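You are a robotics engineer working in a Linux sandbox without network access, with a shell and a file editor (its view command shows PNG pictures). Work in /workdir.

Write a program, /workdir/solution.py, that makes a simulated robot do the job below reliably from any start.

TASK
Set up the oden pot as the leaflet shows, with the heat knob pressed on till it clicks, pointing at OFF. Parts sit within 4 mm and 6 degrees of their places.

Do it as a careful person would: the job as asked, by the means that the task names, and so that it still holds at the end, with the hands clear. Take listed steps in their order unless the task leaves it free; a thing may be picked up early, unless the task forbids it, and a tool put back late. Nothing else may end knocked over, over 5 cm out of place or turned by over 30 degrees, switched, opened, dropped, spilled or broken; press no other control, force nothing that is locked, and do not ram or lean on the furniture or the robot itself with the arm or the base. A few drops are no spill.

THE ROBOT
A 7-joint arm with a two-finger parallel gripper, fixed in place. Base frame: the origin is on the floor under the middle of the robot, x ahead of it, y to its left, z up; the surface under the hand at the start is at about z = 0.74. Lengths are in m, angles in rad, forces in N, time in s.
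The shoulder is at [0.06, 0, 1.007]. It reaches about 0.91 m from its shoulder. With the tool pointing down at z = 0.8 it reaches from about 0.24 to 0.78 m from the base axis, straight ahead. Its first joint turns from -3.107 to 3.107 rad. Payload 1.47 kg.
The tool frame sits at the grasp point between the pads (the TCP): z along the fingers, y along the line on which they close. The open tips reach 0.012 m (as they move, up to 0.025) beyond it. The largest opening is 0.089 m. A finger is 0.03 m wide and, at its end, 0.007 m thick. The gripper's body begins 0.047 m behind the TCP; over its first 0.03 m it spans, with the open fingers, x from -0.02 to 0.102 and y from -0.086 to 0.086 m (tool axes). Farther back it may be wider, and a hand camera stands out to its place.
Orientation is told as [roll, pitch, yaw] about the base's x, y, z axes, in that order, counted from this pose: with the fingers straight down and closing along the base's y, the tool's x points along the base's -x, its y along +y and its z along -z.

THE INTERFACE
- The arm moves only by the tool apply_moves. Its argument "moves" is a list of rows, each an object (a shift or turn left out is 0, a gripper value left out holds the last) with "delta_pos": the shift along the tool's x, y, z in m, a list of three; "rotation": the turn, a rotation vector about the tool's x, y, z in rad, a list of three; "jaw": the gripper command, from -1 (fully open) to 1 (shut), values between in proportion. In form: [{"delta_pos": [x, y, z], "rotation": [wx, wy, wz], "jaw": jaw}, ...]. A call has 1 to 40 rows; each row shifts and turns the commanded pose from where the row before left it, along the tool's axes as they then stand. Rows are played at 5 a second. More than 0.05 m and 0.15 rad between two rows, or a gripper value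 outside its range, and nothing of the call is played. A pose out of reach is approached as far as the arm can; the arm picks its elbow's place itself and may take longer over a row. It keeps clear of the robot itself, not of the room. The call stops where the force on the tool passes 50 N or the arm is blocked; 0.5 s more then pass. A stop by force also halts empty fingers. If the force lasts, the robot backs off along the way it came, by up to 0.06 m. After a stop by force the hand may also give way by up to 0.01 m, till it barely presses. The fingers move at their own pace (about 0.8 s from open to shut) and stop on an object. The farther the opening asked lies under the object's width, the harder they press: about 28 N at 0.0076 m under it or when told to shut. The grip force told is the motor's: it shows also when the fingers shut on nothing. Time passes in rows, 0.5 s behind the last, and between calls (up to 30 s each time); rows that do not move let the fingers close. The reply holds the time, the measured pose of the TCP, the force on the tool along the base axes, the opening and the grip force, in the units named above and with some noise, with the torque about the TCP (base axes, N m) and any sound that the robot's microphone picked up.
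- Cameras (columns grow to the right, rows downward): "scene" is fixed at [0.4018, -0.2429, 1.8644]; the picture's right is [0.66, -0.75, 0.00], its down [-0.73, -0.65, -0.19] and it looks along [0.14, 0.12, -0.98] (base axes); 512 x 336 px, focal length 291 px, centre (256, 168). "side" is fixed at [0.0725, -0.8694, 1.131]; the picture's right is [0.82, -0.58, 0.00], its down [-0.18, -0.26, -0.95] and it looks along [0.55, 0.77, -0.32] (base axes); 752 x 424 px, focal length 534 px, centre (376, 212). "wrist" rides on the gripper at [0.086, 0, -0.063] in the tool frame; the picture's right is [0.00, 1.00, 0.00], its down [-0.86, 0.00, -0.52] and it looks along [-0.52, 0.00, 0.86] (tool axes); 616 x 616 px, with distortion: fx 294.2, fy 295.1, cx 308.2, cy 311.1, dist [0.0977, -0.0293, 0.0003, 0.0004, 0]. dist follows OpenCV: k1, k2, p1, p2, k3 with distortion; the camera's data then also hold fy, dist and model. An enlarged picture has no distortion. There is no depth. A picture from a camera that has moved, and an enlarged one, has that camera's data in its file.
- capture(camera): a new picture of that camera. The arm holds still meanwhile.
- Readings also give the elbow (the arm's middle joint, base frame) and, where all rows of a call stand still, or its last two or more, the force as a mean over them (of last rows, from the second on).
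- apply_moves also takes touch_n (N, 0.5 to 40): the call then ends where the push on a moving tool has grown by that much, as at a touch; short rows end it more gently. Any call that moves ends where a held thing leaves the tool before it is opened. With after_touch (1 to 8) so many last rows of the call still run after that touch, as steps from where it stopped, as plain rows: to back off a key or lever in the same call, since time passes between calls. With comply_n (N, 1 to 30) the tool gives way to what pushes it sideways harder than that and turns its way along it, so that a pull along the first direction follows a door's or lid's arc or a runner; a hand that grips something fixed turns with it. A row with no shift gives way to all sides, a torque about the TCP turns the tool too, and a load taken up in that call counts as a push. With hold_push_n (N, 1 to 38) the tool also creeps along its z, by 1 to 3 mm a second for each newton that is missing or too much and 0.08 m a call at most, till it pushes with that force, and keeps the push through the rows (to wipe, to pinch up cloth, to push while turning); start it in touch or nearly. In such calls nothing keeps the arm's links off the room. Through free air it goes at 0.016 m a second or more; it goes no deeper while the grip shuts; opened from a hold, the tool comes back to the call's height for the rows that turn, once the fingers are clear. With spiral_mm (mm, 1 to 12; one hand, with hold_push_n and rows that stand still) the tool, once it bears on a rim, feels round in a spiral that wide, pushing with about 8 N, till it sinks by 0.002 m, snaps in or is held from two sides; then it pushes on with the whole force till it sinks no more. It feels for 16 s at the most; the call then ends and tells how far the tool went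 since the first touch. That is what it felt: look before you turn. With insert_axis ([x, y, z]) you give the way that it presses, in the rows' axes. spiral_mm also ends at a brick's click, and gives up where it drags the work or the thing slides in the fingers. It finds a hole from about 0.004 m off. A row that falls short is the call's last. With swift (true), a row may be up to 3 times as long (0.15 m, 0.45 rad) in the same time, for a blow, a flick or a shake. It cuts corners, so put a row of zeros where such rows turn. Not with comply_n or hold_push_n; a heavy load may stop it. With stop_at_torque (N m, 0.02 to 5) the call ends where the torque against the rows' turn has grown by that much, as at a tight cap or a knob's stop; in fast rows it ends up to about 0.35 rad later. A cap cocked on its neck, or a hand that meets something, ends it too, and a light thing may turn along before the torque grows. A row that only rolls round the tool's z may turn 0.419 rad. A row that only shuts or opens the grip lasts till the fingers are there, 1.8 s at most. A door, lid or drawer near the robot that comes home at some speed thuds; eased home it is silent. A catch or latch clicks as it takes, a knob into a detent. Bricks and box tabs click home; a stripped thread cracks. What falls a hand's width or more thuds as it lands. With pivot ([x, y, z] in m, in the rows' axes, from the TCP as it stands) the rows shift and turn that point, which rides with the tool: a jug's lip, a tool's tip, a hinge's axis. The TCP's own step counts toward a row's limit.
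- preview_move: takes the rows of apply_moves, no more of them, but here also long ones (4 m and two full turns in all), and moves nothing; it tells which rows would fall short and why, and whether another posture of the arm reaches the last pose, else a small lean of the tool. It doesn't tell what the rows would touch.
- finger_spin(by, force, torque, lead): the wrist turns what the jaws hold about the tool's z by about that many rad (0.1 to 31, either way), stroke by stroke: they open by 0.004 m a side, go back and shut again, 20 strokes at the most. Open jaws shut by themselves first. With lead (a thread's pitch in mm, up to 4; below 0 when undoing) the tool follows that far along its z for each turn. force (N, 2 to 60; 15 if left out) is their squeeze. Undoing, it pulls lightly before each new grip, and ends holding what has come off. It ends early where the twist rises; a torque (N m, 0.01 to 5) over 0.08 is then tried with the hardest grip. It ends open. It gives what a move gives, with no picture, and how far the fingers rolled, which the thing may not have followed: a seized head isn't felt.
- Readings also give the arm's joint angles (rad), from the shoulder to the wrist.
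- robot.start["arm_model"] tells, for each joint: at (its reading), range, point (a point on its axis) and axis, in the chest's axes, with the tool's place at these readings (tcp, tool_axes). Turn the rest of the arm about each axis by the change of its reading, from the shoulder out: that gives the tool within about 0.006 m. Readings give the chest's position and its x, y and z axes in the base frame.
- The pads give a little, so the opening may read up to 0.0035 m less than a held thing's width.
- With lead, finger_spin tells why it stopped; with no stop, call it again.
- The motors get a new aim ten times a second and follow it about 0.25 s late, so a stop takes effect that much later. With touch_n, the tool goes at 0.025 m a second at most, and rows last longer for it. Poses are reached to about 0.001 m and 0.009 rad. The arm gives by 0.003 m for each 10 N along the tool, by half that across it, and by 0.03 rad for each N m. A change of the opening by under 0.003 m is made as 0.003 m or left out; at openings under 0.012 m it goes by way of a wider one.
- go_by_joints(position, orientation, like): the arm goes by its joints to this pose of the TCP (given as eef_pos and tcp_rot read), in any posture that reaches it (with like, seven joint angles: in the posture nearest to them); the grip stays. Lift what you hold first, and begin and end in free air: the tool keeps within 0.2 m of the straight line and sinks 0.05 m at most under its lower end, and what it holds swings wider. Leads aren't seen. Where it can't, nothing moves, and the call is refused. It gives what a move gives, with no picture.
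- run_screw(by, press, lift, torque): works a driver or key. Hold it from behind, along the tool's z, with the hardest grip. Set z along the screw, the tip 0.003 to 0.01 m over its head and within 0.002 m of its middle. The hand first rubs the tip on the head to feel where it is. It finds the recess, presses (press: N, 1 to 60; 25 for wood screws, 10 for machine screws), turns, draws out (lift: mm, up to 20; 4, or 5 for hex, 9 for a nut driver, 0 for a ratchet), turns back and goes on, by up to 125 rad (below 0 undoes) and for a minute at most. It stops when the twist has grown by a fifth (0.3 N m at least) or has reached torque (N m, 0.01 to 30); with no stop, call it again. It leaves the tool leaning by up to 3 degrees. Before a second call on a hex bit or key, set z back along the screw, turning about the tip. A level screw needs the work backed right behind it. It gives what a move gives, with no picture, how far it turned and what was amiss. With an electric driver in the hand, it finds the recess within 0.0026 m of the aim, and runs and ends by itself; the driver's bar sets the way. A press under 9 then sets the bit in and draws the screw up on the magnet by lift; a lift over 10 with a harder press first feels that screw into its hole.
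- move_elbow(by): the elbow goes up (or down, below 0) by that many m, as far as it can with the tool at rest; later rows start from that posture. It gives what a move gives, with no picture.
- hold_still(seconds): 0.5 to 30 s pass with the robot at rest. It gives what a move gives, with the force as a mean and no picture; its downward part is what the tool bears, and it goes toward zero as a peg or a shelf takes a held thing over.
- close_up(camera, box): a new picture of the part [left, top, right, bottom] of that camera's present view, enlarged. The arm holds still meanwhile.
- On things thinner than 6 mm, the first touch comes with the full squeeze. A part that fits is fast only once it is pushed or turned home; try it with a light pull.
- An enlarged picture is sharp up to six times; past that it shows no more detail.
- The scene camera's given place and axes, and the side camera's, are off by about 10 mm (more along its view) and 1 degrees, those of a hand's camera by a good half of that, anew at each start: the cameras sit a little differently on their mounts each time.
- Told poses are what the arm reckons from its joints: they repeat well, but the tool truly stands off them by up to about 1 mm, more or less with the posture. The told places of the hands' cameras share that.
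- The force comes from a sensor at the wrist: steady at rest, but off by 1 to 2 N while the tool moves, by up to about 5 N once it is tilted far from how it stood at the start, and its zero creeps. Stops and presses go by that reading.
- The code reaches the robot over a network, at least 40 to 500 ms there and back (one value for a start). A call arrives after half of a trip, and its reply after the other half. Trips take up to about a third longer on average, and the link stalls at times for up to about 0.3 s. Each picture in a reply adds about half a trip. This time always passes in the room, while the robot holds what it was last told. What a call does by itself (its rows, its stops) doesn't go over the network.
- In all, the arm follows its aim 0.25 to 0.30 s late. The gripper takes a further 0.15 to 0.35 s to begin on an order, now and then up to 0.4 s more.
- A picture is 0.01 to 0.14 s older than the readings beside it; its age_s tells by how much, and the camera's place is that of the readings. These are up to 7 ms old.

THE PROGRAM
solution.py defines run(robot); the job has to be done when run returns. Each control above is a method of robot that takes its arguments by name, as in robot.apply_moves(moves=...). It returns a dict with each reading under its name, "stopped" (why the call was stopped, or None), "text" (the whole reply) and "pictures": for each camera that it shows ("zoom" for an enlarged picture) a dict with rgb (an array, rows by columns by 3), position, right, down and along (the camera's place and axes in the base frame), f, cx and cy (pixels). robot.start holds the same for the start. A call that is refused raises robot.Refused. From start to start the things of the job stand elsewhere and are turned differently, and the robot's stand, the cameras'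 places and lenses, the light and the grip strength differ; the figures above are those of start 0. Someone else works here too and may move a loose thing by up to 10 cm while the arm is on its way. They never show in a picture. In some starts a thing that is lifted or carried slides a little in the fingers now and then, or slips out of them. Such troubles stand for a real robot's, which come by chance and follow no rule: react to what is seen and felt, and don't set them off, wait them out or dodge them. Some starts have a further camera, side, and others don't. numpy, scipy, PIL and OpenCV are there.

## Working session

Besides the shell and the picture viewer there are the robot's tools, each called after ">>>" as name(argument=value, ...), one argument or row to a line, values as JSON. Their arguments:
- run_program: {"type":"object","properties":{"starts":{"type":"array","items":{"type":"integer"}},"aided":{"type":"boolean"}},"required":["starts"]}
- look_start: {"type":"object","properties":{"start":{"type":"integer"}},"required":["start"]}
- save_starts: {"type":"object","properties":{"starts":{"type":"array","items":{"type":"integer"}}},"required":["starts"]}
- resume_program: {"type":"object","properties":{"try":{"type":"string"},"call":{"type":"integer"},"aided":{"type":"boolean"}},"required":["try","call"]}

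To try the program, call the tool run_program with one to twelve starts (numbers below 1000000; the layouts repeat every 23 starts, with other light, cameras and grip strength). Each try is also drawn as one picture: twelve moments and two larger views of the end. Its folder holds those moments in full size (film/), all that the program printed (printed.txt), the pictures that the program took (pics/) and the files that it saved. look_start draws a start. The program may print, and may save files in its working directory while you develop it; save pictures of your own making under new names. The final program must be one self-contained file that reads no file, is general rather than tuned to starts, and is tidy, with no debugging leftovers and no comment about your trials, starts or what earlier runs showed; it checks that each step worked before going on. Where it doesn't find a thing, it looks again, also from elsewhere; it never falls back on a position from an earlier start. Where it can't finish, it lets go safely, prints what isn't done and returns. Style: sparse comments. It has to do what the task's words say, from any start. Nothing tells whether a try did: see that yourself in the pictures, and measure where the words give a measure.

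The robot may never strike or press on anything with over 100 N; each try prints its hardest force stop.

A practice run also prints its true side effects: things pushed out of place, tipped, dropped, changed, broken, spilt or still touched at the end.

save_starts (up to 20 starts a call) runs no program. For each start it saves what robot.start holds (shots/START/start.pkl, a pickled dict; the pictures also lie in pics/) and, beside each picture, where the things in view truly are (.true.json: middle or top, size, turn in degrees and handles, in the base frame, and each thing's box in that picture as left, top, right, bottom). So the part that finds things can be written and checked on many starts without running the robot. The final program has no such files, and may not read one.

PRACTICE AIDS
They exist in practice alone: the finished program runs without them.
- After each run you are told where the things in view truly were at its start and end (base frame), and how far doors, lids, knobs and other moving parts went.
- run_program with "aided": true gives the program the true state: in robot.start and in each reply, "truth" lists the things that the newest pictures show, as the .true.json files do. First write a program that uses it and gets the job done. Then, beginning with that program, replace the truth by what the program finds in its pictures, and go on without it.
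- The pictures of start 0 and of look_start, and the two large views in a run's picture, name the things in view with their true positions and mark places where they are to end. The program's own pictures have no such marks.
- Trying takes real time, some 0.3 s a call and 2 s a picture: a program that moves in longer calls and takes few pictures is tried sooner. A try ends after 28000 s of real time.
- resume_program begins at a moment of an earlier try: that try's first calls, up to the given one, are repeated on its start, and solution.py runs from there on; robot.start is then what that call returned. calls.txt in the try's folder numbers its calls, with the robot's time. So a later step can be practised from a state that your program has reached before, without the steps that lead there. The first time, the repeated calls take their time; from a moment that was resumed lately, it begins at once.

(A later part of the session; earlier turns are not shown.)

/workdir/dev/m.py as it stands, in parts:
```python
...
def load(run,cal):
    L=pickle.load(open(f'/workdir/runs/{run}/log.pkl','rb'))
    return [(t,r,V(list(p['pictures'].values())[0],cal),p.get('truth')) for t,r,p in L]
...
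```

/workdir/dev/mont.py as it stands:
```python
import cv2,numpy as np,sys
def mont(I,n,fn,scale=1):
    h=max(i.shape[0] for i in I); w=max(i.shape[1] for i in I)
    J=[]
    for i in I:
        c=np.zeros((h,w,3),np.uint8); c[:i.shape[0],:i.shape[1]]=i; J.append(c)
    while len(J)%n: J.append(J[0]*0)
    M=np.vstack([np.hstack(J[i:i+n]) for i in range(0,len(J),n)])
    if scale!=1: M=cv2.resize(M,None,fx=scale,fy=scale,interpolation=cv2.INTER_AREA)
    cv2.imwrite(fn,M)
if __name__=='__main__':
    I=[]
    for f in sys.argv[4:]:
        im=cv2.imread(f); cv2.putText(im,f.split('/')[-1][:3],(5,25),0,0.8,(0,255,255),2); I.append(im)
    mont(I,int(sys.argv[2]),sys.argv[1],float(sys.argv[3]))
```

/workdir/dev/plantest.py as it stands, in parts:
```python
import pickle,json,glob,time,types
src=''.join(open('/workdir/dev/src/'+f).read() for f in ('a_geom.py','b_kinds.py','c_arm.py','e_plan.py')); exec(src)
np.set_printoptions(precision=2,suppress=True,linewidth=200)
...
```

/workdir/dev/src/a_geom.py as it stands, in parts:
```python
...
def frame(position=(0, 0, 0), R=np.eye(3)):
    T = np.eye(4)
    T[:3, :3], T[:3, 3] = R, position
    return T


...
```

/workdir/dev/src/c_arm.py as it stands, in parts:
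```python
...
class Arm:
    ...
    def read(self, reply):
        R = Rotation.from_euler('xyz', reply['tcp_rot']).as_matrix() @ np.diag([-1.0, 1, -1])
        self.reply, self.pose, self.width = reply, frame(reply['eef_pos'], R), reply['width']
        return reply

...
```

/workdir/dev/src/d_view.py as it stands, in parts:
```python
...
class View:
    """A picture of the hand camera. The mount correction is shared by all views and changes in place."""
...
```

>>> run_program(
  starts=[1,2,3,4,5,7,8,11],
  aided=true,
)

```text
start 1: the program ran to its end; ended at 600 s after 381 calls; force stops 0; side effects: none; picture: runs/013_start1/film.png
truly, at the start (base frame, m): oden heater middle [0.477, -0.058, 0.781], turned -171.0 degrees; inner pan middle [0.448, 0.254, 0.775], turned 148.0 degrees; long divider middle [0.704, 0.202, 0.778], turned -95.0 degrees; short divider middle [0.632, 0.209, 0.778], turned -95.0 degrees; short divider middle [0.668, 0.206, 0.778], turned -95.0 degrees; tofu basket middle [0.405, -0.477, 0.768], turned -35.0 degrees; pierced lid middle [0.393, -0.317, 0.758], turned 11.0 degrees; plain lid middle [0.667, -0.342, 0.758], turned -21.0 degrees; sake warmer middle [0.695, -0.109, 0.802], turned 95.0 degrees; mustard pot middle [0.693, -0.572, 0.767], turned 155.0 degrees; heat knob middle [0.614, -0.555, 0.75], turned 86.0 degrees; divider stand middle [0.666, 0.206, 0.752], turned -95.0 degrees
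truly, at the end (base frame, m): oden heater middle [0.477, -0.058, 0.781], turned -171.0 degrees; inner pan middle [0.507, -0.054, 0.799], turned -171.0 degrees; long divider middle [0.507, -0.054, 0.796], turned -171.0 degrees; short divider middle [0.543, -0.049, 0.796], turned 99.0 degrees; short divider middle [0.471, -0.059, 0.796], turned 99.0 degrees; tofu basket middle [0.429, -0.026, 0.796], turned 9.0 degrees; pierced lid middle [0.562, -0.045, 0.847], turned -171.0 degrees; plain lid middle [0.451, -0.063, 0.847], turned 9.0 degrees; sake warmer middle [0.584, -0.082, 0.83], turned 90.0 degrees; mustard pot middle [0.366, -0.119, 0.837], turned -140.0 degrees; heat knob middle [0.353, -0.032, 0.821], turned -168.0 degrees
real 472 cpu 7 calls 381

start 2: the program ran to its end; ended at 519 s after 346 calls; force stops 0; side effects: none; picture: runs/013_start2/film.png
truly, at the start (base frame, m): oden heater middle [0.376, -0.037, 0.781], turned 61.0 degrees; inner pan middle [0.422, 0.324, 0.775], turned 99.0 degrees; long divider middle [0.662, 0.095, 0.778], turned -71.0 degrees; short divider middle [0.594, 0.072, 0.778], turned -71.0 degrees; short divider middle [0.628, 0.083, 0.778], turned -71.0 degrees; tofu basket middle [0.528, -0.424, 0.768], turned -92.0 degrees; pierced lid middle [0.366, -0.348, 0.758], turned 123.0 degrees; plain lid middle [0.695, -0.354, 0.758], turned 155.0 degrees; sake warmer middle [0.602, -0.102, 0.802], turned 159.0 degrees; mustard pot middle [0.673, -0.193, 0.767], turned -170.0 degrees; heat knob middle [0.483, -0.516, 0.75], turned 48.0 degrees; divider stand middle [0.626, 0.083, 0.752], turned -71.0 degrees
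truly, at the end (base frame, m): oden heater middle [0.376, -0.037, 0.781], turned 61.0 degrees; inner pan middle [0.363, -0.064, 0.799], turned 61.0 degrees; long divider middle [0.362, -0.064, 0.796], turned 61.0 degrees; short divider middle [0.345, -0.095, 0.796], turned -29.0 degrees; short divider middle [0.379, -0.032, 0.796], turned -29.0 degrees; tofu basket middle [0.433, -0.02, 0.796], turned 61.0 degrees; pierced lid middle [0.337, -0.114, 0.847], turned 61.0 degrees; plain lid middle [0.391, -0.015, 0.847], turned -119.0 degrees; sake warmer middle [0.294, -0.109, 0.83], turned 149.0 degrees; mustard pot middle [0.397, 0.087, 0.837], turned -89.0 degrees; heat knob middle [0.472, 0.046, 0.821], turned 61.0 degrees; divider stand middle [0.627, 0.083, 0.752], turned -71.0 degrees
real 425 cpu 5 calls 346

start 3: the program ran to its end; ended at 542 s after 370 calls; force stops 0; side effects: none; picture: runs/013_start3/film.png
truly, at the start (base frame, m): oden heater middle [0.483, 0.099, 0.781], turned -86.0 degrees; inner pan middle [0.434, 0.428, 0.775], turned 44.0 degrees; long divider middle [0.72, 0.26, 0.778], turned -63.0 degrees; short divider middle [0.656, 0.227, 0.778], turned -63.0 degrees; short divider middle [0.688, 0.243, 0.778], turned -63.0 degrees; tofu basket middle [0.74, -0.257, 0.768], turned 66.0 degrees; pierced lid middle [0.347, -0.185, 0.758], turned 177.0 degrees; plain lid middle [0.615, -0.183, 0.758], turned 170.0 degrees; sake warmer middle [0.701, -0.038, 0.802], turned 48.0 degrees; mustard pot middle [0.575, -0.425, 0.767], turned 108.0 degrees; heat knob middle [0.636, -0.329, 0.75], turned 22.0 degrees
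truly, at the end (base frame, m): oden heater middle [0.483, 0.099, 0.781], turned -86.0 degrees; inner pan middle [0.48, 0.131, 0.799], turned 94.0 degrees; long divider middle [0.48, 0.131, 0.796], turned 94.0 degrees; short divider middle [0.478, 0.167, 0.796], turned 4.0 degrees; short divider middle [0.483, 0.094, 0.796], turned 4.0 degrees; tofu basket middle [0.446, 0.055, 0.796], turned 94.0 degrees; pierced lid middle [0.476, 0.186, 0.847], turned -86.0 degrees; plain lid middle [0.484, 0.075, 0.847], turned -86.0 degrees; sake warmer middle [0.513, 0.205, 0.83], turned 88.0 degrees; mustard pot middle [0.533, -0.017, 0.837], turned 94.0 degrees; heat knob middle [0.447, -0.023, 0.821], turned -86.0 degrees; divider stand middle [0.688, 0.244, 0.752], turned -61.0 degrees
real 437 cpu 6 calls 370

start 4: the program ran to its end; ended at 469 s after 396 calls; force stops 0; side effects: none; picture: runs/013_start4/film.png
truly, at the start (base frame, m): oden heater middle [0.533, 0.009, 0.781], turned -92.0 degrees; inner pan middle [0.399, 0.315, 0.775], turned 106.0 degrees; long divider middle [0.716, 0.3, 0.778], turned -100.0 degrees; short divider middle [0.645, 0.312, 0.778], turned -100.0 degrees; short divider middle [0.68, 0.306, 0.778], turned -100.0 degrees; tofu basket middle [0.826, -0.387, 0.768], turned -174.0 degrees; pierced lid middle [0.351, -0.267, 0.758], turned 34.0 degrees; plain lid middle [0.738, -0.231, 0.758], turned -5.0 degrees; sake warmer middle [0.755, -0.018, 0.802], turned -65.0 degrees; mustard pot middle [0.476, -0.467, 0.767], turned -76.0 degrees; heat knob middle [0.448, -0.548, 0.75], turned -50.0 degrees
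truly, at the end (base frame, m): oden heater middle [0.533, 0.009, 0.781], turned -92.0 degrees; inner pan middle [0.534, 0.039, 0.799], turned 88.0 degrees; long divider middle [0.534, 0.039, 0.796], turned -92.0 degrees; short divider middle [0.535, 0.075, 0.796], turned 178.0 degrees; short divider middle [0.533, 0.003, 0.796], turned 178.0 degrees; tofu basket middle [0.493, -0.032, 0.796], turned 88.0 degrees; pierced lid middle [0.536, 0.095, 0.847], turned -92.0 degrees; plain lid middle [0.532, -0.017, 0.847], turned -92.0 degrees; sake warmer middle [0.575, 0.11, 0.83], turned -60.0 degrees; mustard pot middle [0.571, -0.111, 0.837], turned -92.0 degrees; heat knob middle [0.484, -0.109, 0.821], turned -91.0 degrees
real 411 cpu 7 calls 396

start 5: the program ran to its end; ended at 301 s after 250 calls; force stops 0; side effects: none; picture: runs/013_start5/film.png
truly, at the start (base frame, m): oden heater middle [0.545, -0.113, 0.781], turned -89.0 degrees; inner pan middle [0.398, 0.189, 0.775], turned -23.0 degrees; long divider middle [0.723, 0.219, 0.778], turned -60.0 degrees; short divider middle [0.661, 0.183, 0.778], turned -60.0 degrees; short divider middle [0.692, 0.201, 0.778], turned -60.0 degrees; tofu basket middle [0.652, -0.635, 0.768], turned 69.0 degrees; pierced lid middle [0.557, -0.378, 0.758], turned 11.0 degrees; plain lid middle [0.731, -0.297, 0.758], turned 1.0 degrees; sake warmer middle [0.723, -0.162, 0.802], turned 11.0 degrees; mustard pot middle [0.673, -0.528, 0.767], turned 118.0 degrees; heat knob middle [0.567, -0.509, 0.75], turned 17.0 degrees
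truly, at the end (base frame, m): oden heater middle [0.543, -0.112, 0.781], turned -90.0 degrees; inner pan middle [0.545, -0.08, 0.799], turned -90.0 degrees; long divider middle [0.545, -0.08, 0.796], turned -90.0 degrees; short divider middle [0.546, -0.044, 0.796], turned 0.0 degrees; short divider middle [0.546, -0.116, 0.796], turned 0.0 degrees; tofu basket middle [0.652, -0.635, 0.768], turned 69.0 degrees; pierced lid middle [0.557, -0.378, 0.758], turned 11.0 degrees; plain lid middle [0.731, -0.297, 0.758], turned 1.0 degrees; sake warmer middle [0.723, -0.162, 0.802], turned 11.0 degrees; mustard pot middle [0.673, -0.528, 0.767], turned 118.0 degrees; heat knob middle [0.498, -0.231, 0.821], turned -90.0 degrees
real 267 cpu 7 calls 250

start 7: the program ran to its end; ended at 489 s after 405 calls; force stops 0; side effects: none; picture: runs/013_start7/film.png
truly, at the start (base frame, m): oden heater middle [0.505, 0.008, 0.781], turned 80.0 degrees; inner pan middle [0.425, 0.366, 0.775], turned 83.0 degrees; long divider middle [0.72, 0.316, 0.778], turned -56.0 degrees; short divider middle [0.66, 0.275, 0.778], turned -56.0 degrees; short divider middle [0.69, 0.295, 0.778], turned -56.0 degrees; tofu basket middle [0.351, -0.225, 0.768], turned 88.0 degrees; pierced lid middle [0.506, -0.282, 0.758], turned 3.0 degrees; plain lid middle [0.662, -0.301, 0.758], turned -10.0 degrees; sake warmer middle [0.693, -0.09, 0.802], turned -144.0 degrees; mustard pot middle [0.78, -0.489, 0.767], turned 35.0 degrees; heat knob middle [0.511, -0.518, 0.75], turned 175.0 degrees
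truly, at the end (base frame, m): oden heater middle [0.505, 0.008, 0.781], turned 80.0 degrees; inner pan middle [0.499, -0.023, 0.799], turned 80.0 degrees; long divider middle [0.5, -0.023, 0.796], turned 80.0 degrees; short divider middle [0.493, -0.058, 0.796], turned -10.0 degrees; short divider middle [0.505, 0.012, 0.796], turned -10.0 degrees; tofu basket middle [0.55, 0.042, 0.796], turned -100.0 degrees; pierced lid middle [0.489, -0.077, 0.847], turned 80.0 degrees; plain lid middle [0.508, 0.033, 0.847], turned 80.0 degrees; sake warmer middle [0.448, -0.087, 0.83], turned -149.0 degrees; mustard pot middle [0.78, -0.489, 0.767], turned 35.0 degrees; heat knob middle [0.57, 0.118, 0.821], turned 80.0 degrees
real 423 cpu 10 calls 405

start 8: the program ran to its end; ended at 516 s after 407 calls; force stops 0; side effects: none; picture: runs/013_start8/film.png
truly, at the start (base frame, m): oden heater middle [0.531, -0.038, 0.781], turned -160.0 degrees; inner pan middle [0.455, 0.245, 0.775], turned 8.0 degrees; long divider middle [0.737, 0.215, 0.778], turned -90.0 degrees; short divider middle [0.665, 0.214, 0.778], turned -90.0 degrees; short divider middle [0.701, 0.214, 0.778], turned -90.0 degrees; tofu basket middle [0.591, -0.468, 0.768], turned -145.0 degrees; pierced lid middle [0.534, -0.33, 0.758], turned 112.0 degrees; plain lid middle [0.808, -0.394, 0.758], turned 100.0 degrees; sake warmer middle [0.696, -0.228, 0.802], turned 6.0 degrees; mustard pot middle [0.699, -0.531, 0.767], turned -82.0 degrees; heat knob middle [0.349, -0.397, 0.75], turned 73.0 degrees
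truly, at the end (base frame, m): oden heater middle [0.531, -0.038, 0.781], turned -160.0 degrees; inner pan middle [0.56, -0.029, 0.799], turned 20.0 degrees; long divider middle [0.56, -0.03, 0.796], turned -160.0 degrees; short divider middle [0.593, -0.018, 0.796], turned 110.0 degrees; short divider middle [0.526, -0.042, 0.796], turned 110.0 degrees; tofu basket middle [0.479, -0.016, 0.796], turned -160.0 degrees; pierced lid middle [0.612, -0.01, 0.847], turned -160.0 degrees; plain lid middle [0.508, -0.048, 0.847], turned -160.0 degrees; sake warmer middle [0.64, -0.042, 0.83], turned 29.0 degrees; mustard pot middle [0.434, -0.118, 0.837], turned -10.0 degrees; heat knob middle [0.404, -0.036, 0.821], turned -161.0 degrees
real 443 cpu 9 calls 407

start 11: the program ran to its end; ended at 231 s after 178 calls; force stops 0; side effects: none; picture: runs/013_start11/film.png
truly, at the start (base frame, m): oden heater middle [0.496, -0.081, 0.781], turned -170.0 degrees; inner pan middle [0.475, 0.184, 0.775], turned -17.0 degrees; long divider middle [0.728, 0.191, 0.778], turned -100.0 degrees; short divider middle [0.657, 0.204, 0.778], turned -100.0 degrees; short divider middle [0.692, 0.197, 0.778], turned -100.0 degrees; tofu basket middle [0.756, -0.242, 0.768], turned 16.0 degrees; pierced lid middle [0.501, -0.358, 0.758], turned -29.0 degrees; plain lid middle [0.734, -0.467, 0.758], turned -6.0 degrees; sake warmer middle [0.333, -0.259, 0.802], turned 150.0 degrees; mustard pot middle [0.483, -0.577, 0.767], turned 101.0 degrees; heat knob middle [0.434, -0.507, 0.75], turned 149.0 degrees
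truly, at the end (base frame, m): oden heater middle [0.496, -0.081, 0.781], turned -170.0 degrees; inner pan middle [0.527, -0.076, 0.799], turned 10.0 degrees; long divider middle [0.708, 0.193, 0.781], turned -100.0 degrees; short divider middle [0.656, 0.204, 0.778], turned -100.0 degrees; short divider middle [0.689, 0.198, 0.778], turned -100.0 degrees; tofu basket middle [0.756, -0.242, 0.768], turned 16.0 degrees; pierced lid middle [0.501, -0.358, 0.758], turned -29.0 degrees; plain lid middle [0.734, -0.467, 0.758], turned -6.0 degrees; sake warmer middle [0.333, -0.259, 0.802], turned 150.0 degrees; mustard pot middle [0.483, -0.577, 0.767], turned 101.0 degrees; heat knob middle [0.371, -0.057, 0.821], turned -171.0 degrees
real 159 cpu 4 calls 178
```

```bash
cd /workdir; for d in runs/01[3-9]* runs/020*; do echo == $d; grep -E '<<<<|!!|MOVED|CRASH|not |fetch|^[a-z ]+:|height -?([2-9]|[0-9][0-9])' $d/dev.txt | grep -v 'snap None' | sed 's/Grip(.*rough=[A-Za-z]*)//' | cut -c1-170; done
```

```text
== runs/013_start1
not seen divider stand
   put heat knob height 6.0 stopped in row 3: the force on the tool changed by as much as was aske [0.0, 0.0, -0.1] None
   MOVED heat knob [ 0.87  0.43 -5.96] -168.0 0
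   put plain lid height 3.8 stopped in row 5: the force on the tool changed by as much as was aske [0.1, 0.5, -1.4] None
   MOVED plain lid [ 0.51  0.26 -3.8 ] 9.0 0
mustard pot fetch  [ 0.84 -0.73  0.78 -0.   -0.6  -0.  ] [ 0.65 -0.77  0.78  0.39 -0.45  0.71]
== runs/013_start11
not seen divider stand
    lifted off(tool) [-0.   0.7  2.5] yaw -0.0 tilt 1 (0) w 0.0032 q3 0.068 <<<<
    over off(tool) [ 0.5 -0.1  2.1] yaw -0.2 tilt 1 (0) w 0.0032 q3 -0.216 <<<<
   !! 125 apply_moves None stopped in row 6: the held thing left the tool; the commanded pose is now the measured one
long divider: stopped in row 6: the held thing left the tool; the commanded pose is now the measured one
    trouble off(tool) [  8.8   2.4 101.9] yaw 0.2 tilt 47 (0) w 0.0 q3 0.157 <<<<
not seen divider stand
long divider: the hand cannot take it where it lies
    trouble off(tool) [0. 0. 0.] yaw 0.0 tilt 47 (0) w 0.0888 q3 -0.606 <<<<
not seen divider stand
long divider: the hand cannot take it where it lies
    trouble off(tool) [0. 0. 0.] yaw 0.0 tilt 47 (0) w 0.0888 q3 -0.597 <<<<
not seen divider stand
long divider: the hand cannot take it where it lies
    trouble off(tool) [0. 0. 0.] yaw 0.0 tilt 47 (0) w 0.0888 q3 -0.604 <<<<
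not seen divider stand
not done long divider
== runs/013_start2
not seen divider stand
    over off(tool) [ 0.2 -0.   2.2] yaw -0.2 tilt 1 (0) w 0.0032 q3 -0.618 <<<<
== runs/013_start3
not seen divider stand
   MOVED short divider [1. 1. 0.] -62.0 5
tofu basket fetch  [ 0.72 -0.36  0.77 -0.01 -0.1  -0.06] [ 0.57 -0.64  0.77 -0.01 -0.1  -0.06]
== runs/013_start4
not seen divider stand
    lifted off(tool) [-1.8 -0.5  2.4] yaw -0.1 tilt 2 (1) w 0.0032 q3 0.176 <<<<
    over off(tool) [-0.1  0.2  2.6] yaw 0.1 tilt 0 (0) w 0.0027 q3 -0.093 <<<<
   put long divider height 3.3 stopped in row 9: the force on the tool changed by as much as was aske [-0.7, -0.1, 0.2] None
    in off(tool) [-0.  -0.4  2.7] yaw 0.1 tilt 0 (0) w 0.0027 q3 -0.082 <<<<
    over off(tool) [-1.3  0.4  3.2] yaw -0.1 tilt 3 (0) w 0.0027 q3 -0.155 <<<<
   put short divider height 23.7 stopped in row 7: the force on the tool changed by as much as was aske [-1.9, 0.3, -1.2] None
    in off(tool) [-1.1 -0.   2.3] yaw -0.1 tilt 3 (0) w 0.0027 q3 -0.15 <<<<
   MOVED short divider [ -1.2    0.07 -23.26] 178.0 0
tofu basket fetch  [ 0.84 -0.48  0.8   0.5  -0.75  0.58] [ 0.65 -0.59  0.8   0.51 -0.74  0.6 ]
   !! 263 apply_moves thud stopped in row 9: the held thing left the tool; the commanded pose is now the measured one
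pierced lid: stopped in row 9: the held thing left the tool; the commanded pose is now the measured one
    trouble off(tool) [-26.1   8.9 115.7] yaw 7.9 tilt 0 (0) w 0.0 q3 -0.34 <<<<
not seen divider stand
== runs/013_start5
not seen divider stand
    lifted off(tool) [-1.6 -0.2  2. ] yaw 0.1 tilt 0 (0) w 0.0339 q3 -0.276 <<<<
    over off(tool) [-2.5 -0.5  0.6] yaw -0.0 tilt 0 (0) w 0.0339 q3 -0.632 <<<<
   put heat knob height 10.6 stopped in row 3: the force on the tool changed by as much as was aske [-0.1, 0.2, 0.2] None
    in off(tool) [-2.2 -1.1  0.6] yaw -0.0 tilt 1 (0) w 0.0339 q3 -0.621 <<<<
   !! 72 apply_moves None stopped in row 7: the held thing left the tool; the commanded pose is now the measured one
   MOVED heat knob [ -3.9    3.19 -10.6 ] -90.0 0
tofu basket: there is no place to look from
not seen divider stand
tofu basket: there is no place to look from
not seen divider stand
tofu basket: there is no place to look from
not seen divider stand
tofu basket: there is no place to look from
not seen divider stand
not done tofu basket
== runs/013_start7
not seen divider stand
    over off(tool) [-0.6 -1.3  2.6] yaw -0.0 tilt 1 (0) w 0.0031 q3 -0.623 <<<<
    above off(tool) [-32. -42.  -0.] yaw 0.0 tilt 0 (0) w 0.0354 q3 -0.098 <<<<
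plain lid: moved
not seen divider stand
mustard pot: there is no place to look from
not seen divider stand
mustard pot: there is no place to look from
not seen divider stand
mustard pot: there is no place to look from
not seen divider stand
mustard pot: there is no place to look from
not seen divider stand
not done mustard pot
== runs/013_start8
not seen divider stand
plain lid fetch  [ 0.83 -0.48  0.79 -0.19 -0.57 -0.32] [ 0.65 -0.57  0.79 -0.19 -0.57 -0.32]
    lifted off(tool) [-2.4  0.7  6.5] yaw 0.4 tilt 0 (0) w 0.0121 q3 -0.272 <<<<
    over off(tool) [-2.7 -0.3  6.7] yaw 0.2 tilt 0 (0) w 0.0121 q3 -0.435 <<<<
   put plain lid height 6.9 stopped in row 2: the force on the tool changed by as much as was aske [-0.6, 0.7, 0.6] None
    in off(tool) [-2.9 -0.3  6.4] yaw 0.2 tilt 0 (0) w 0.0121 q3 -0.433 <<<<
   MOVED plain lid [ 0.95 -0.79 -6.95] 129.0 0
mustard pot fetch  [ 0.82 -0.69  0.78 -0.13 -0.48 -0.26] [ 0.65 -0.7   0.78 -0.13 -0.48 -0.27]
== runs/020*grep: runs/020*/dev.txt: No such file or directory
```

```bash
cd /workdir/dev; python - <<'E'
import pickle,cv2
from mont import mont
L=pickle.load(open('/workdir/runs/013_start11/log.pkl','rb'))
print([(e['n'],e['call'][:4],e['tag']) for e in L if 'pic' in e and 105<e['n']<140])
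for e in L:
    if e['n'] in (126,): print([t for t in e['truth'] if 'divi' in t['name']])
I=[cv2.imread('/workdir/runs/013_start11/pics/%03d_%s.png'%(e['n'],e['cam'])) for e in L if 'pic' in e and 110<e['n']<134]
mont(I[:9],3,'/workdir/pics/a.png',.75)
L=pickle.load(open('/workdir/runs/012_start0/log.pkl','rb'))
print([t for e in L if 'truth' in e for t in e['truth'] if t['name']=='leaflet'][:1])
E
```

```text
[(107, 'capt', ''), (108, 'clos', ''), (109, 'clos', ''), (113, 'capt', ''), (114, 'clos', ''), (118, 'capt', 'above:long divider'), (123, 'capt', 'lifted:long divider'), (124, 'clos', 'lifted:long divider'), (126, 'capt', 'trouble:long divider'), (131, 'capt', ''), (134, 'capt', ''), (138, 'capt', ''), (139, 'capt', 'trouble:long divider')]
[{'name': 'long divider', 'centre': [0.708, 0.193, 0.781], 'size': [0.212, 0.003, 0.056], 'yaw': -100.0, 'tilt': 47, 'foot_top_z': [0.761, 0.801]}, {'name': 'short divider', 'centre': [0.656, 0.204, 0.778], 'size': [0.152, 0.003, 0.056], 'yaw': -100.0, 'tilt': 0, 'foot_top_z': [0.75, 0.806]}, {'name': 'short divider', 'centre': [0.689, 0.198, 0.778], 'size': [0.152, 0.003, 0.056], 'yaw': -100.0, 'tilt': 8, 'foot_top_z': [0.75, 0.806]}, {'name': 'divider stand', 'centre': [0.692, 0.197, 0.752], 'size': [0.13, 0.1, 0.024], 'yaw': -100.0, 'tilt': 0, 'foot_top_z': [0.74, 0.764]}][ WARN:0@0.014] global loadsave.cpp:275 findDecoder imread_('/workdir/runs/013_start11/pics/113_wrist.png'): can't open/read file: check file path/integrity
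[ WARN:0@0.015] global loadsave.cpp:275 findDecoder imread_('/workdir/runs/013_start11/pics/114_zoom.png'): can't open/read file: check file path/integrity
[ WARN:0@0.015] global loadsave.cpp:275 findDecoder imread_('/workdir/runs/013_start11/pics/118_wrist.png'): can't open/read file: check file path/integrity
[ WARN:0@0.015] global loadsave.cpp:275 findDecoder imread_('/workdir/runs/013_start11/pics/123_wrist.png'): can't open/read file: check file path/integrity
[ WARN:0@0.015] global loadsave.cpp:275 findDecoder imread_('/workdir/runs/013_start11/pics/124_zoom.png'): can't open/read file: check file path/integrity
[ WARN:0@0.015] global loadsave.cpp:275 findDecoder imread_('/workdir/runs/013_start11/pics/126_wrist.png'): can't open/read file: check file path/integrity
[ WARN:0@0.015] global loadsave.cpp:275 findDecoder imread_('/workdir/runs/013_start11/pics/131_wrist.png'): can't open/read file: check file path/integrity
Traceback (most recent call last):
  File "<stdin>", line 8, in <module>
  File "/workdir/dev/mont.py", line 3, in mont
    h=max(i.shape[0] for i in I); w=max(i.shape[1] for i in I)
  File "/workdir/dev/mont.py", line 3, in <genexpr>
    h=max(i.shape[0] for i in I); w=max(i.shape[1] for i in I)
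          ^^^^^^^
AttributeError: 'NoneType' object has no attribute 'shape'
```

View /workdir/pics/a.png

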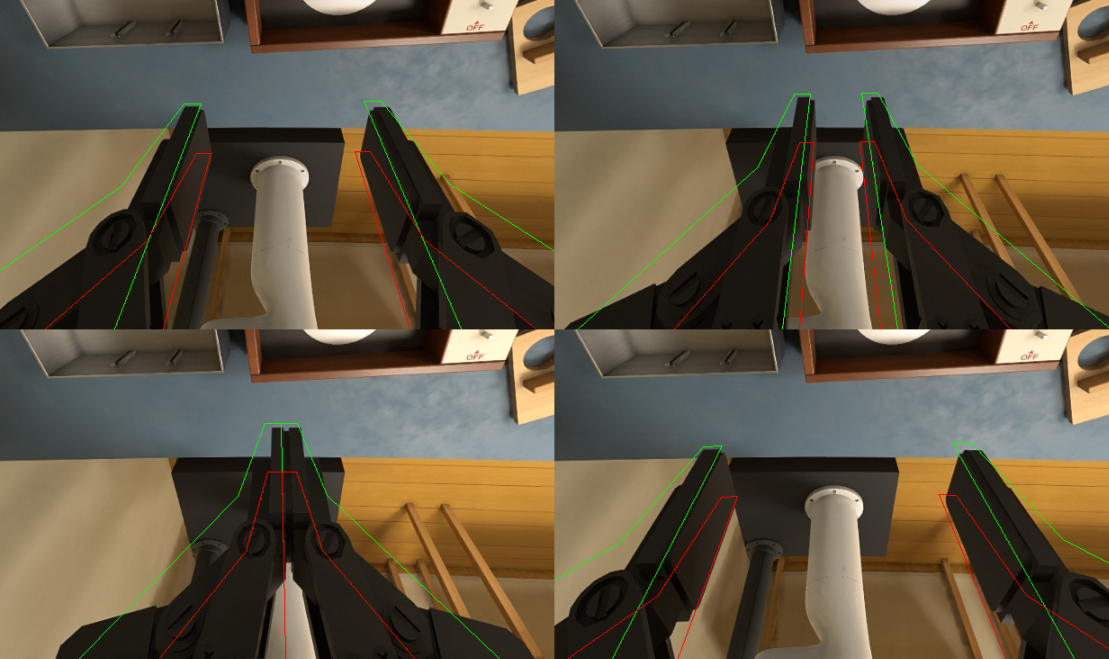

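```bash
cd /workdir; ls runs/013_start11/pics | grep png | tr '\n' ' '; echo; ls runs/013_start4/pics | grep png | tr '\n' ' '; echo; ls runs/012_start0/pics | grep -c png;  python - <<'E'
import pickle
for r in ('013_start11','013_start4','012_start0'):
    L=pickle.load(open(f'/workdir/runs/{r}/log.pkl','rb'))
    print([e['n'] for e in L if 'pic' in e][:60], sum('pic' in e for e in L))
print([t for e in L if 'truth' in e for t in e['truth'] if t['name']=='leaflet'][:1])
E
sed -n 1,30p runs/013_start11/calls.txt | tr '\n' ';'
```

```text
000_scene.png 000_side.png 000_wrist.png 002_wrist.png 007_wrist.png 012_wrist.png 017_wrist.png 018_zoom.png 024_wrist.png 025_zoom.png 029_wrist.png 030_zoom.png 035_wrist.png 036_zoom.png 039_wrist.png 040_zoom.png 044_wrist.png 045_zoom.png 050_wrist.png 051_zoom.png 056_wrist.png 062_wrist.png 063_zoom.png 068_wrist.png 069_zoom.png 073_wrist.png 091_wrist.png 093_zoom.png 094_zoom.png 099_wrist.png 100_zoom.png 105_wrist.png 111_wrist.png 112_zoom.png 117_wrist.png 118_zoom.png 121_wrist.png 129_wrist.png 130_zoom.png 131_zoom.png 136_wrist.png 137_zoom.png 141_wrist.png 147_wrist.png 148_zoom.png 150_wrist.png 156_wrist.png 160_wrist.png 164_wrist.png 165_wrist.png 171_wrist.png 175_wrist.png 180_wrist.png 181_wrist.png 186_wrist.png 190_wrist.png 194_wrist.png 195_wrist.png 201_wrist.png 204_wrist.png 209_wrist.png 
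000_scene.png 000_side.png 000_wrist.png 002_wrist.png 006_wrist.png 009_wrist.png 014_wrist.png 015_zoom.png 019_wrist.png 020_zoom.png 024_wrist.png 025_zoom.png 029_wrist.png 030_zoom.png 033_wrist.png 034_zoom.png 038_wrist.png 039_zoom.png 044_wrist.png 045_zoom.png 050_wrist.png 056_wrist.png 057_zoom.png 062_wrist.png 063_zoom.png 066_wrist.png 086_wrist.png 087_zoom.png 088_zoom.png 092_wrist.png 093_zoom.png 099_wrist.png 105_wrist.png 106_zoom.png 110_wrist.png 111_zoom.png 114_wrist.png 120_wrist.png 121_zoom.png 123_zoom.png 127_wrist.png 129_zoom.png 133_wrist.png 139_wrist.png 140_zoom.png 145_wrist.png 146_zoom.png 149_wrist.png 155_wrist.png 156_zoom.png 157_zoom.png 162_wrist.png 163_zoom.png 167_wrist.png 173_wrist.png 174_zoom.png 177_wrist.png 178_zoom.png 182_wrist.png 188_wrist.png 189_zoom.png 190_zoom.png 194_wrist.png 195_zoom.png 199_wrist.png 205_wrist.png 206_zoom.png 210_wrist.png 211_zoom.png 214_wrist.png 220_wrist.png 221_zoom.png 222_zoom.png 225_wrist.png 226_zoom.png 231_wrist.png 237_wrist.png 238_zoom.png 241_wrist.png 242_zoom.png 245_wrist.png 252_wrist.png 253_zoom.png 257_wrist.png 263_wrist.png 264_zoom.png 267_wrist.png 268_zoom.png 271_wrist.png 277_wrist.png 278_zoom.png 279_zoom.png 283_wrist.png 284_zoom.png 290_wrist.png 296_wrist.png 297_zoom.png 299_wrist.png 305_wrist.png 309_wrist.png 312_wrist.png 316_wrist.png 317_zoom.png 322_wrist.png 327_wrist.png 328_zoom.png 331_wrist.png 332_zoom.png 336_wrist.png 341_wrist.png 342_zoom.png 343_zoom.png 346_wrist.png 347_zoom.png 352_wrist.png 358_wrist.png 359_zoom.png 363_wrist.png 364_zoom.png 367_wrist.png 373_wrist.png 374_zoom.png 375_zoom.png 379_wrist.png 380_zoom.png 384_wrist.png 389_wrist.png 390_zoom.png 393_wrist.png 394_zoom.png 398_wrist.png 404_wrist.png 405_zoom.png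 406_zoom.png 410_wrist.png 411_zoom.png 415_wrist.png 421_wrist.png 422_zoom.png 426_wrist.png 427_zoom.png 430_wrist.png 436_wrist.png 437_zoom.png 438_zoom.png 
128
[2, 6, 10, 14, 15, 20, 21, 24, 25, 29, 30, 33, 34, 37, 38, 42, 43, 47, 52, 53, 57, 58, 61, 76, 77, 78, 82, 83, 87, 92, 93, 97, 98, 101, 107, 108, 109, 113, 114, 118, 123, 124, 126, 131, 134, 138, 139, 144, 148, 152, 153, 158, 161, 165, 166, 171, 174, 178] 58
[2, 5, 8, 12, 13, 16, 17, 21, 22, 25, 26, 29, 30, 33, 34, 38, 39, 43, 48, 49, 53, 54, 57, 73, 74, 75, 78, 79, 84, 89, 90, 93, 94, 97, 102, 103, 104, 108, 109, 113, 118, 119, 123, 124, 127, 132, 133, 134, 138, 139, 143, 148, 149, 152, 153, 156, 161, 162, 163, 167] 142
[2, 5, 9, 13, 14, 17, 18, 21, 22, 25, 26, 29, 30, 33, 34, 38, 39, 43, 48, 49, 54, 55, 58, 74, 75, 76, 79, 80, 84, 91, 92, 97, 98, 101, 107, 108, 109, 112, 113, 118, 123, 124, 129, 130, 133, 139, 140, 141, 145, 146, 150, 156, 157, 161, 162, 165, 171, 172, 173, 176] 125
[{'name': 'leaflet', 'centre': [0.932, -0.135, 0.873], 'size': [0.42, 0.193, 0.265], 'yaw': -80.0, 'tilt': 0, 'foot_top_z': [0.74, 1.005]}]
1 3.2 s go_by_joints;2 3.5 s capture;3 6.3 s apply_moves;4 7.3 s apply_moves;5 8.2 s apply_moves;6 8.4 s capture;7 11.3 s apply_moves;8 12.2 s apply_moves;9 13.2 s apply_moves;10 13.4 s capture;11 17.9 s apply_moves;12 18.8 s apply_moves;13 19.8 s apply_moves;14 20.0 s capture;15 20.3 s close_up;16 23.1 s apply_moves;17 24.1 s apply_moves;18 25.1 s apply_moves;19 26.0 s apply_moves;20 26.2 s capture;21 26.5 s close_up;22 29.4 s apply_moves;23 30.3 s apply_moves;24 30.6 s capture;25 30.9 s close_up;26 33.2 s apply_moves;27 34.1 s apply_moves;28 35.1 s apply_moves;29 35.3 s capture;30 35.6 s close_up;
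```

```bash
cd /workdir/dev; cat > lib.py <<'E'
import pickle,glob,os,sys,types,json,time
import cv2,numpy as np
sys.path.insert(0,'/workdir/dev')
from mont import mont
SRC=[f for f in sorted(os.listdir('/workdir/dev/src')) if f[0] in 'abcdefg' and f.endswith('.py')]+['z_aid.py']
for f in SRC: exec(compile(open('/workdir/dev/src/'+f).read(),f,'exec'))
def load(run):
    d='/workdir/runs/'+run; L=pickle.load(open(d+'/log.pkl','rb'))
    F=sorted([f for f in glob.glob(d+'/pics/*.png') if not os.path.basename(f).startswith('000')],key=lambda f:int(os.path.basename(f).split('_')[0]))
    P=[e for e in L if 'pic' in e]; F=F[-len(P):]; assert len(P)==len(F),(len(P),len(F))
    last=None
    for i,(e,f) in enumerate(zip(P,F)):
        e['file']=f; e['i']=i
        if e['call']=='capture': last=e
        elif 'truth' in last: e['truth']=last['truth']
        if 'hold' in last: e['hold']=last['hold']
    return P
def tool_of(a): return frame(a['eef_pos'],Rotation.from_euler('xyz',a['tcp_rot']).as_matrix()@np.diag([-1.,1,-1]))
def view(e,mount):
    p=dict(e['pic'],rgb=cv2.imread(e['file'])[:,:,::-1].copy()); return View(p,mount,tool_of(e['arm']),e['arm']['width'])
def im(e,txt=None):
    a=cv2.imread(e['file']); cv2.putText(a,txt or '%d %s'%(e['i'],e['tag']),(5,20),0,.6,(0,255,255),2); return a
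def show(I,n,s=1,f='a'): mont(I,n,f'/workdir/pics/{f}.png',s)
E
rm -f ../pics/a.png; python - <<'E'
from lib import *
P=load('013_start11'); show([im(e) for e in P[37:46]],3,.75)
E
```

```text
(no output)
```

View /workdir/pics/a.png

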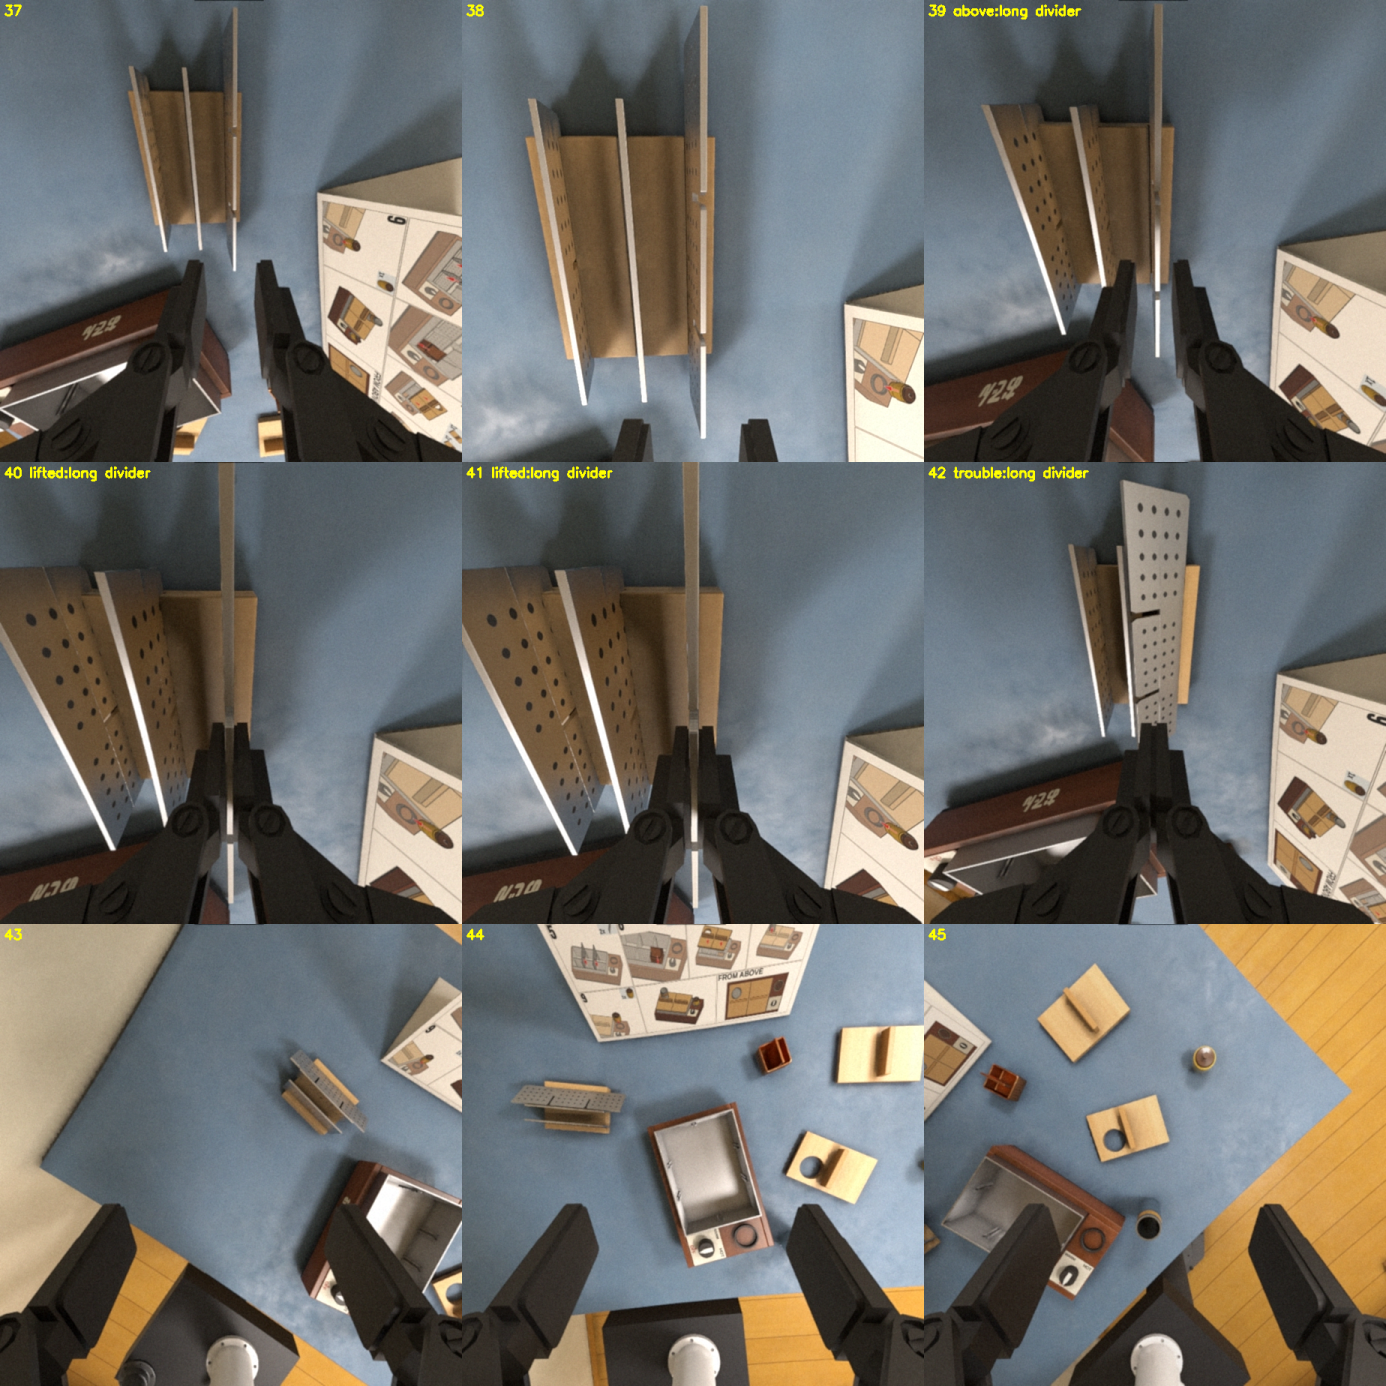

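```bash
cd /workdir/dev; rm -f ../pics/a.png; python - <<'E'
from lib import *
P=load('013_start3')
print([(e['i'],e['cam'][0],e['tag'][:12],e.get('measure')) for e in P if e.get('measure') or e['tag'].startswith('over')and e['cam']=='zoom'])
show([im(P[i]) for i in (4,8,16,21,27,35)],3,.8)
E
```

```text
[(16, 'z', '', ['heat knob']), (21, 'z', 'over:heat kn', None), (25, 'z', '', ['heater', 'heat knob']), (27, 'z', '', ['inner pan']), (32, 'z', 'over:inner p', None), (36, 'z', '', ['heater', 'inner pan']), (38, 'z', '', ['long divider']), (43, 'z', 'over:long di', None), (47, 'z', '', ['heater', 'inner pan', 'long divider']), (49, 'z', '', ['short divider']), (54, 'z', 'over:short d', None), (58, 'z', '', ['heater', 'inner pan', 'short divider']), (60, 'z', '', ['short divider']), (65, 'z', 'over:short d', None), (69, 'z', '', ['heater', 'inner pan', 'short divider']), (71, 'z', '', ['tofu basket']), (76, 'z', 'over:tofu ba', None), (79, 'z', '', ['tofu basket']), (84, 'z', 'over:tofu ba', None), (88, 'z', '', ['heater', 'inner pan', 'tofu basket']), (90, 'z', '', ['pierced lid']), (95, 'z', 'over:pierced', None), (99, 'z', '', ['heater', 'inner pan', 'pierced lid']), (101, 'z', '', ['plain lid']), (106, 'z', 'over:plain l', None), (110, 'z', '', ['heater', 'inner pan', 'plain lid']), (112, 'z', '', ['sake warmer']), (117, 'z', 'over:sake wa', None), (121, 'z', '', ['heater', 'inner pan', 'sake warmer']), (123, 'z', '', ['mustard pot']), (128, 'z', 'over:mustard', None), (132, 'z', '', ['heater', 'inner pan', 'mustard pot'])]
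```

View /workdir/pics/a.png

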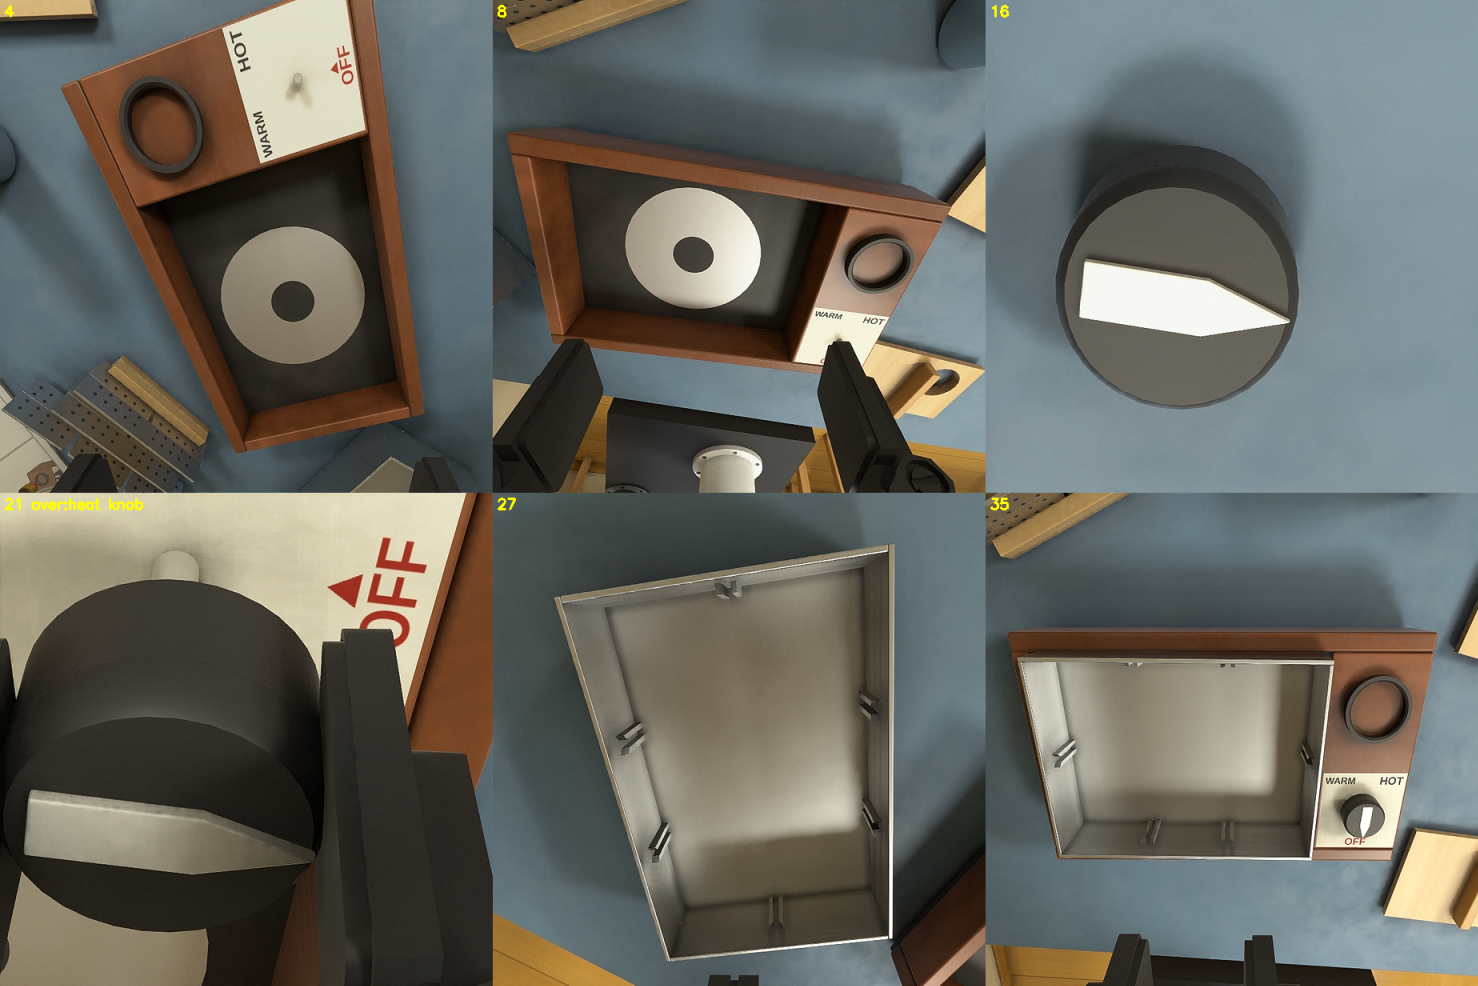

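```bash
cd /workdir/dev; rm -f ../pics/a.png; python - <<'E'
from lib import *
P=load('013_start3')
show([im(P[i]) for i in (32,54,68,79,84,88,90,106,112,117,123,128,121,132,131)],5,.52)
E
```

```text
(no output)
```

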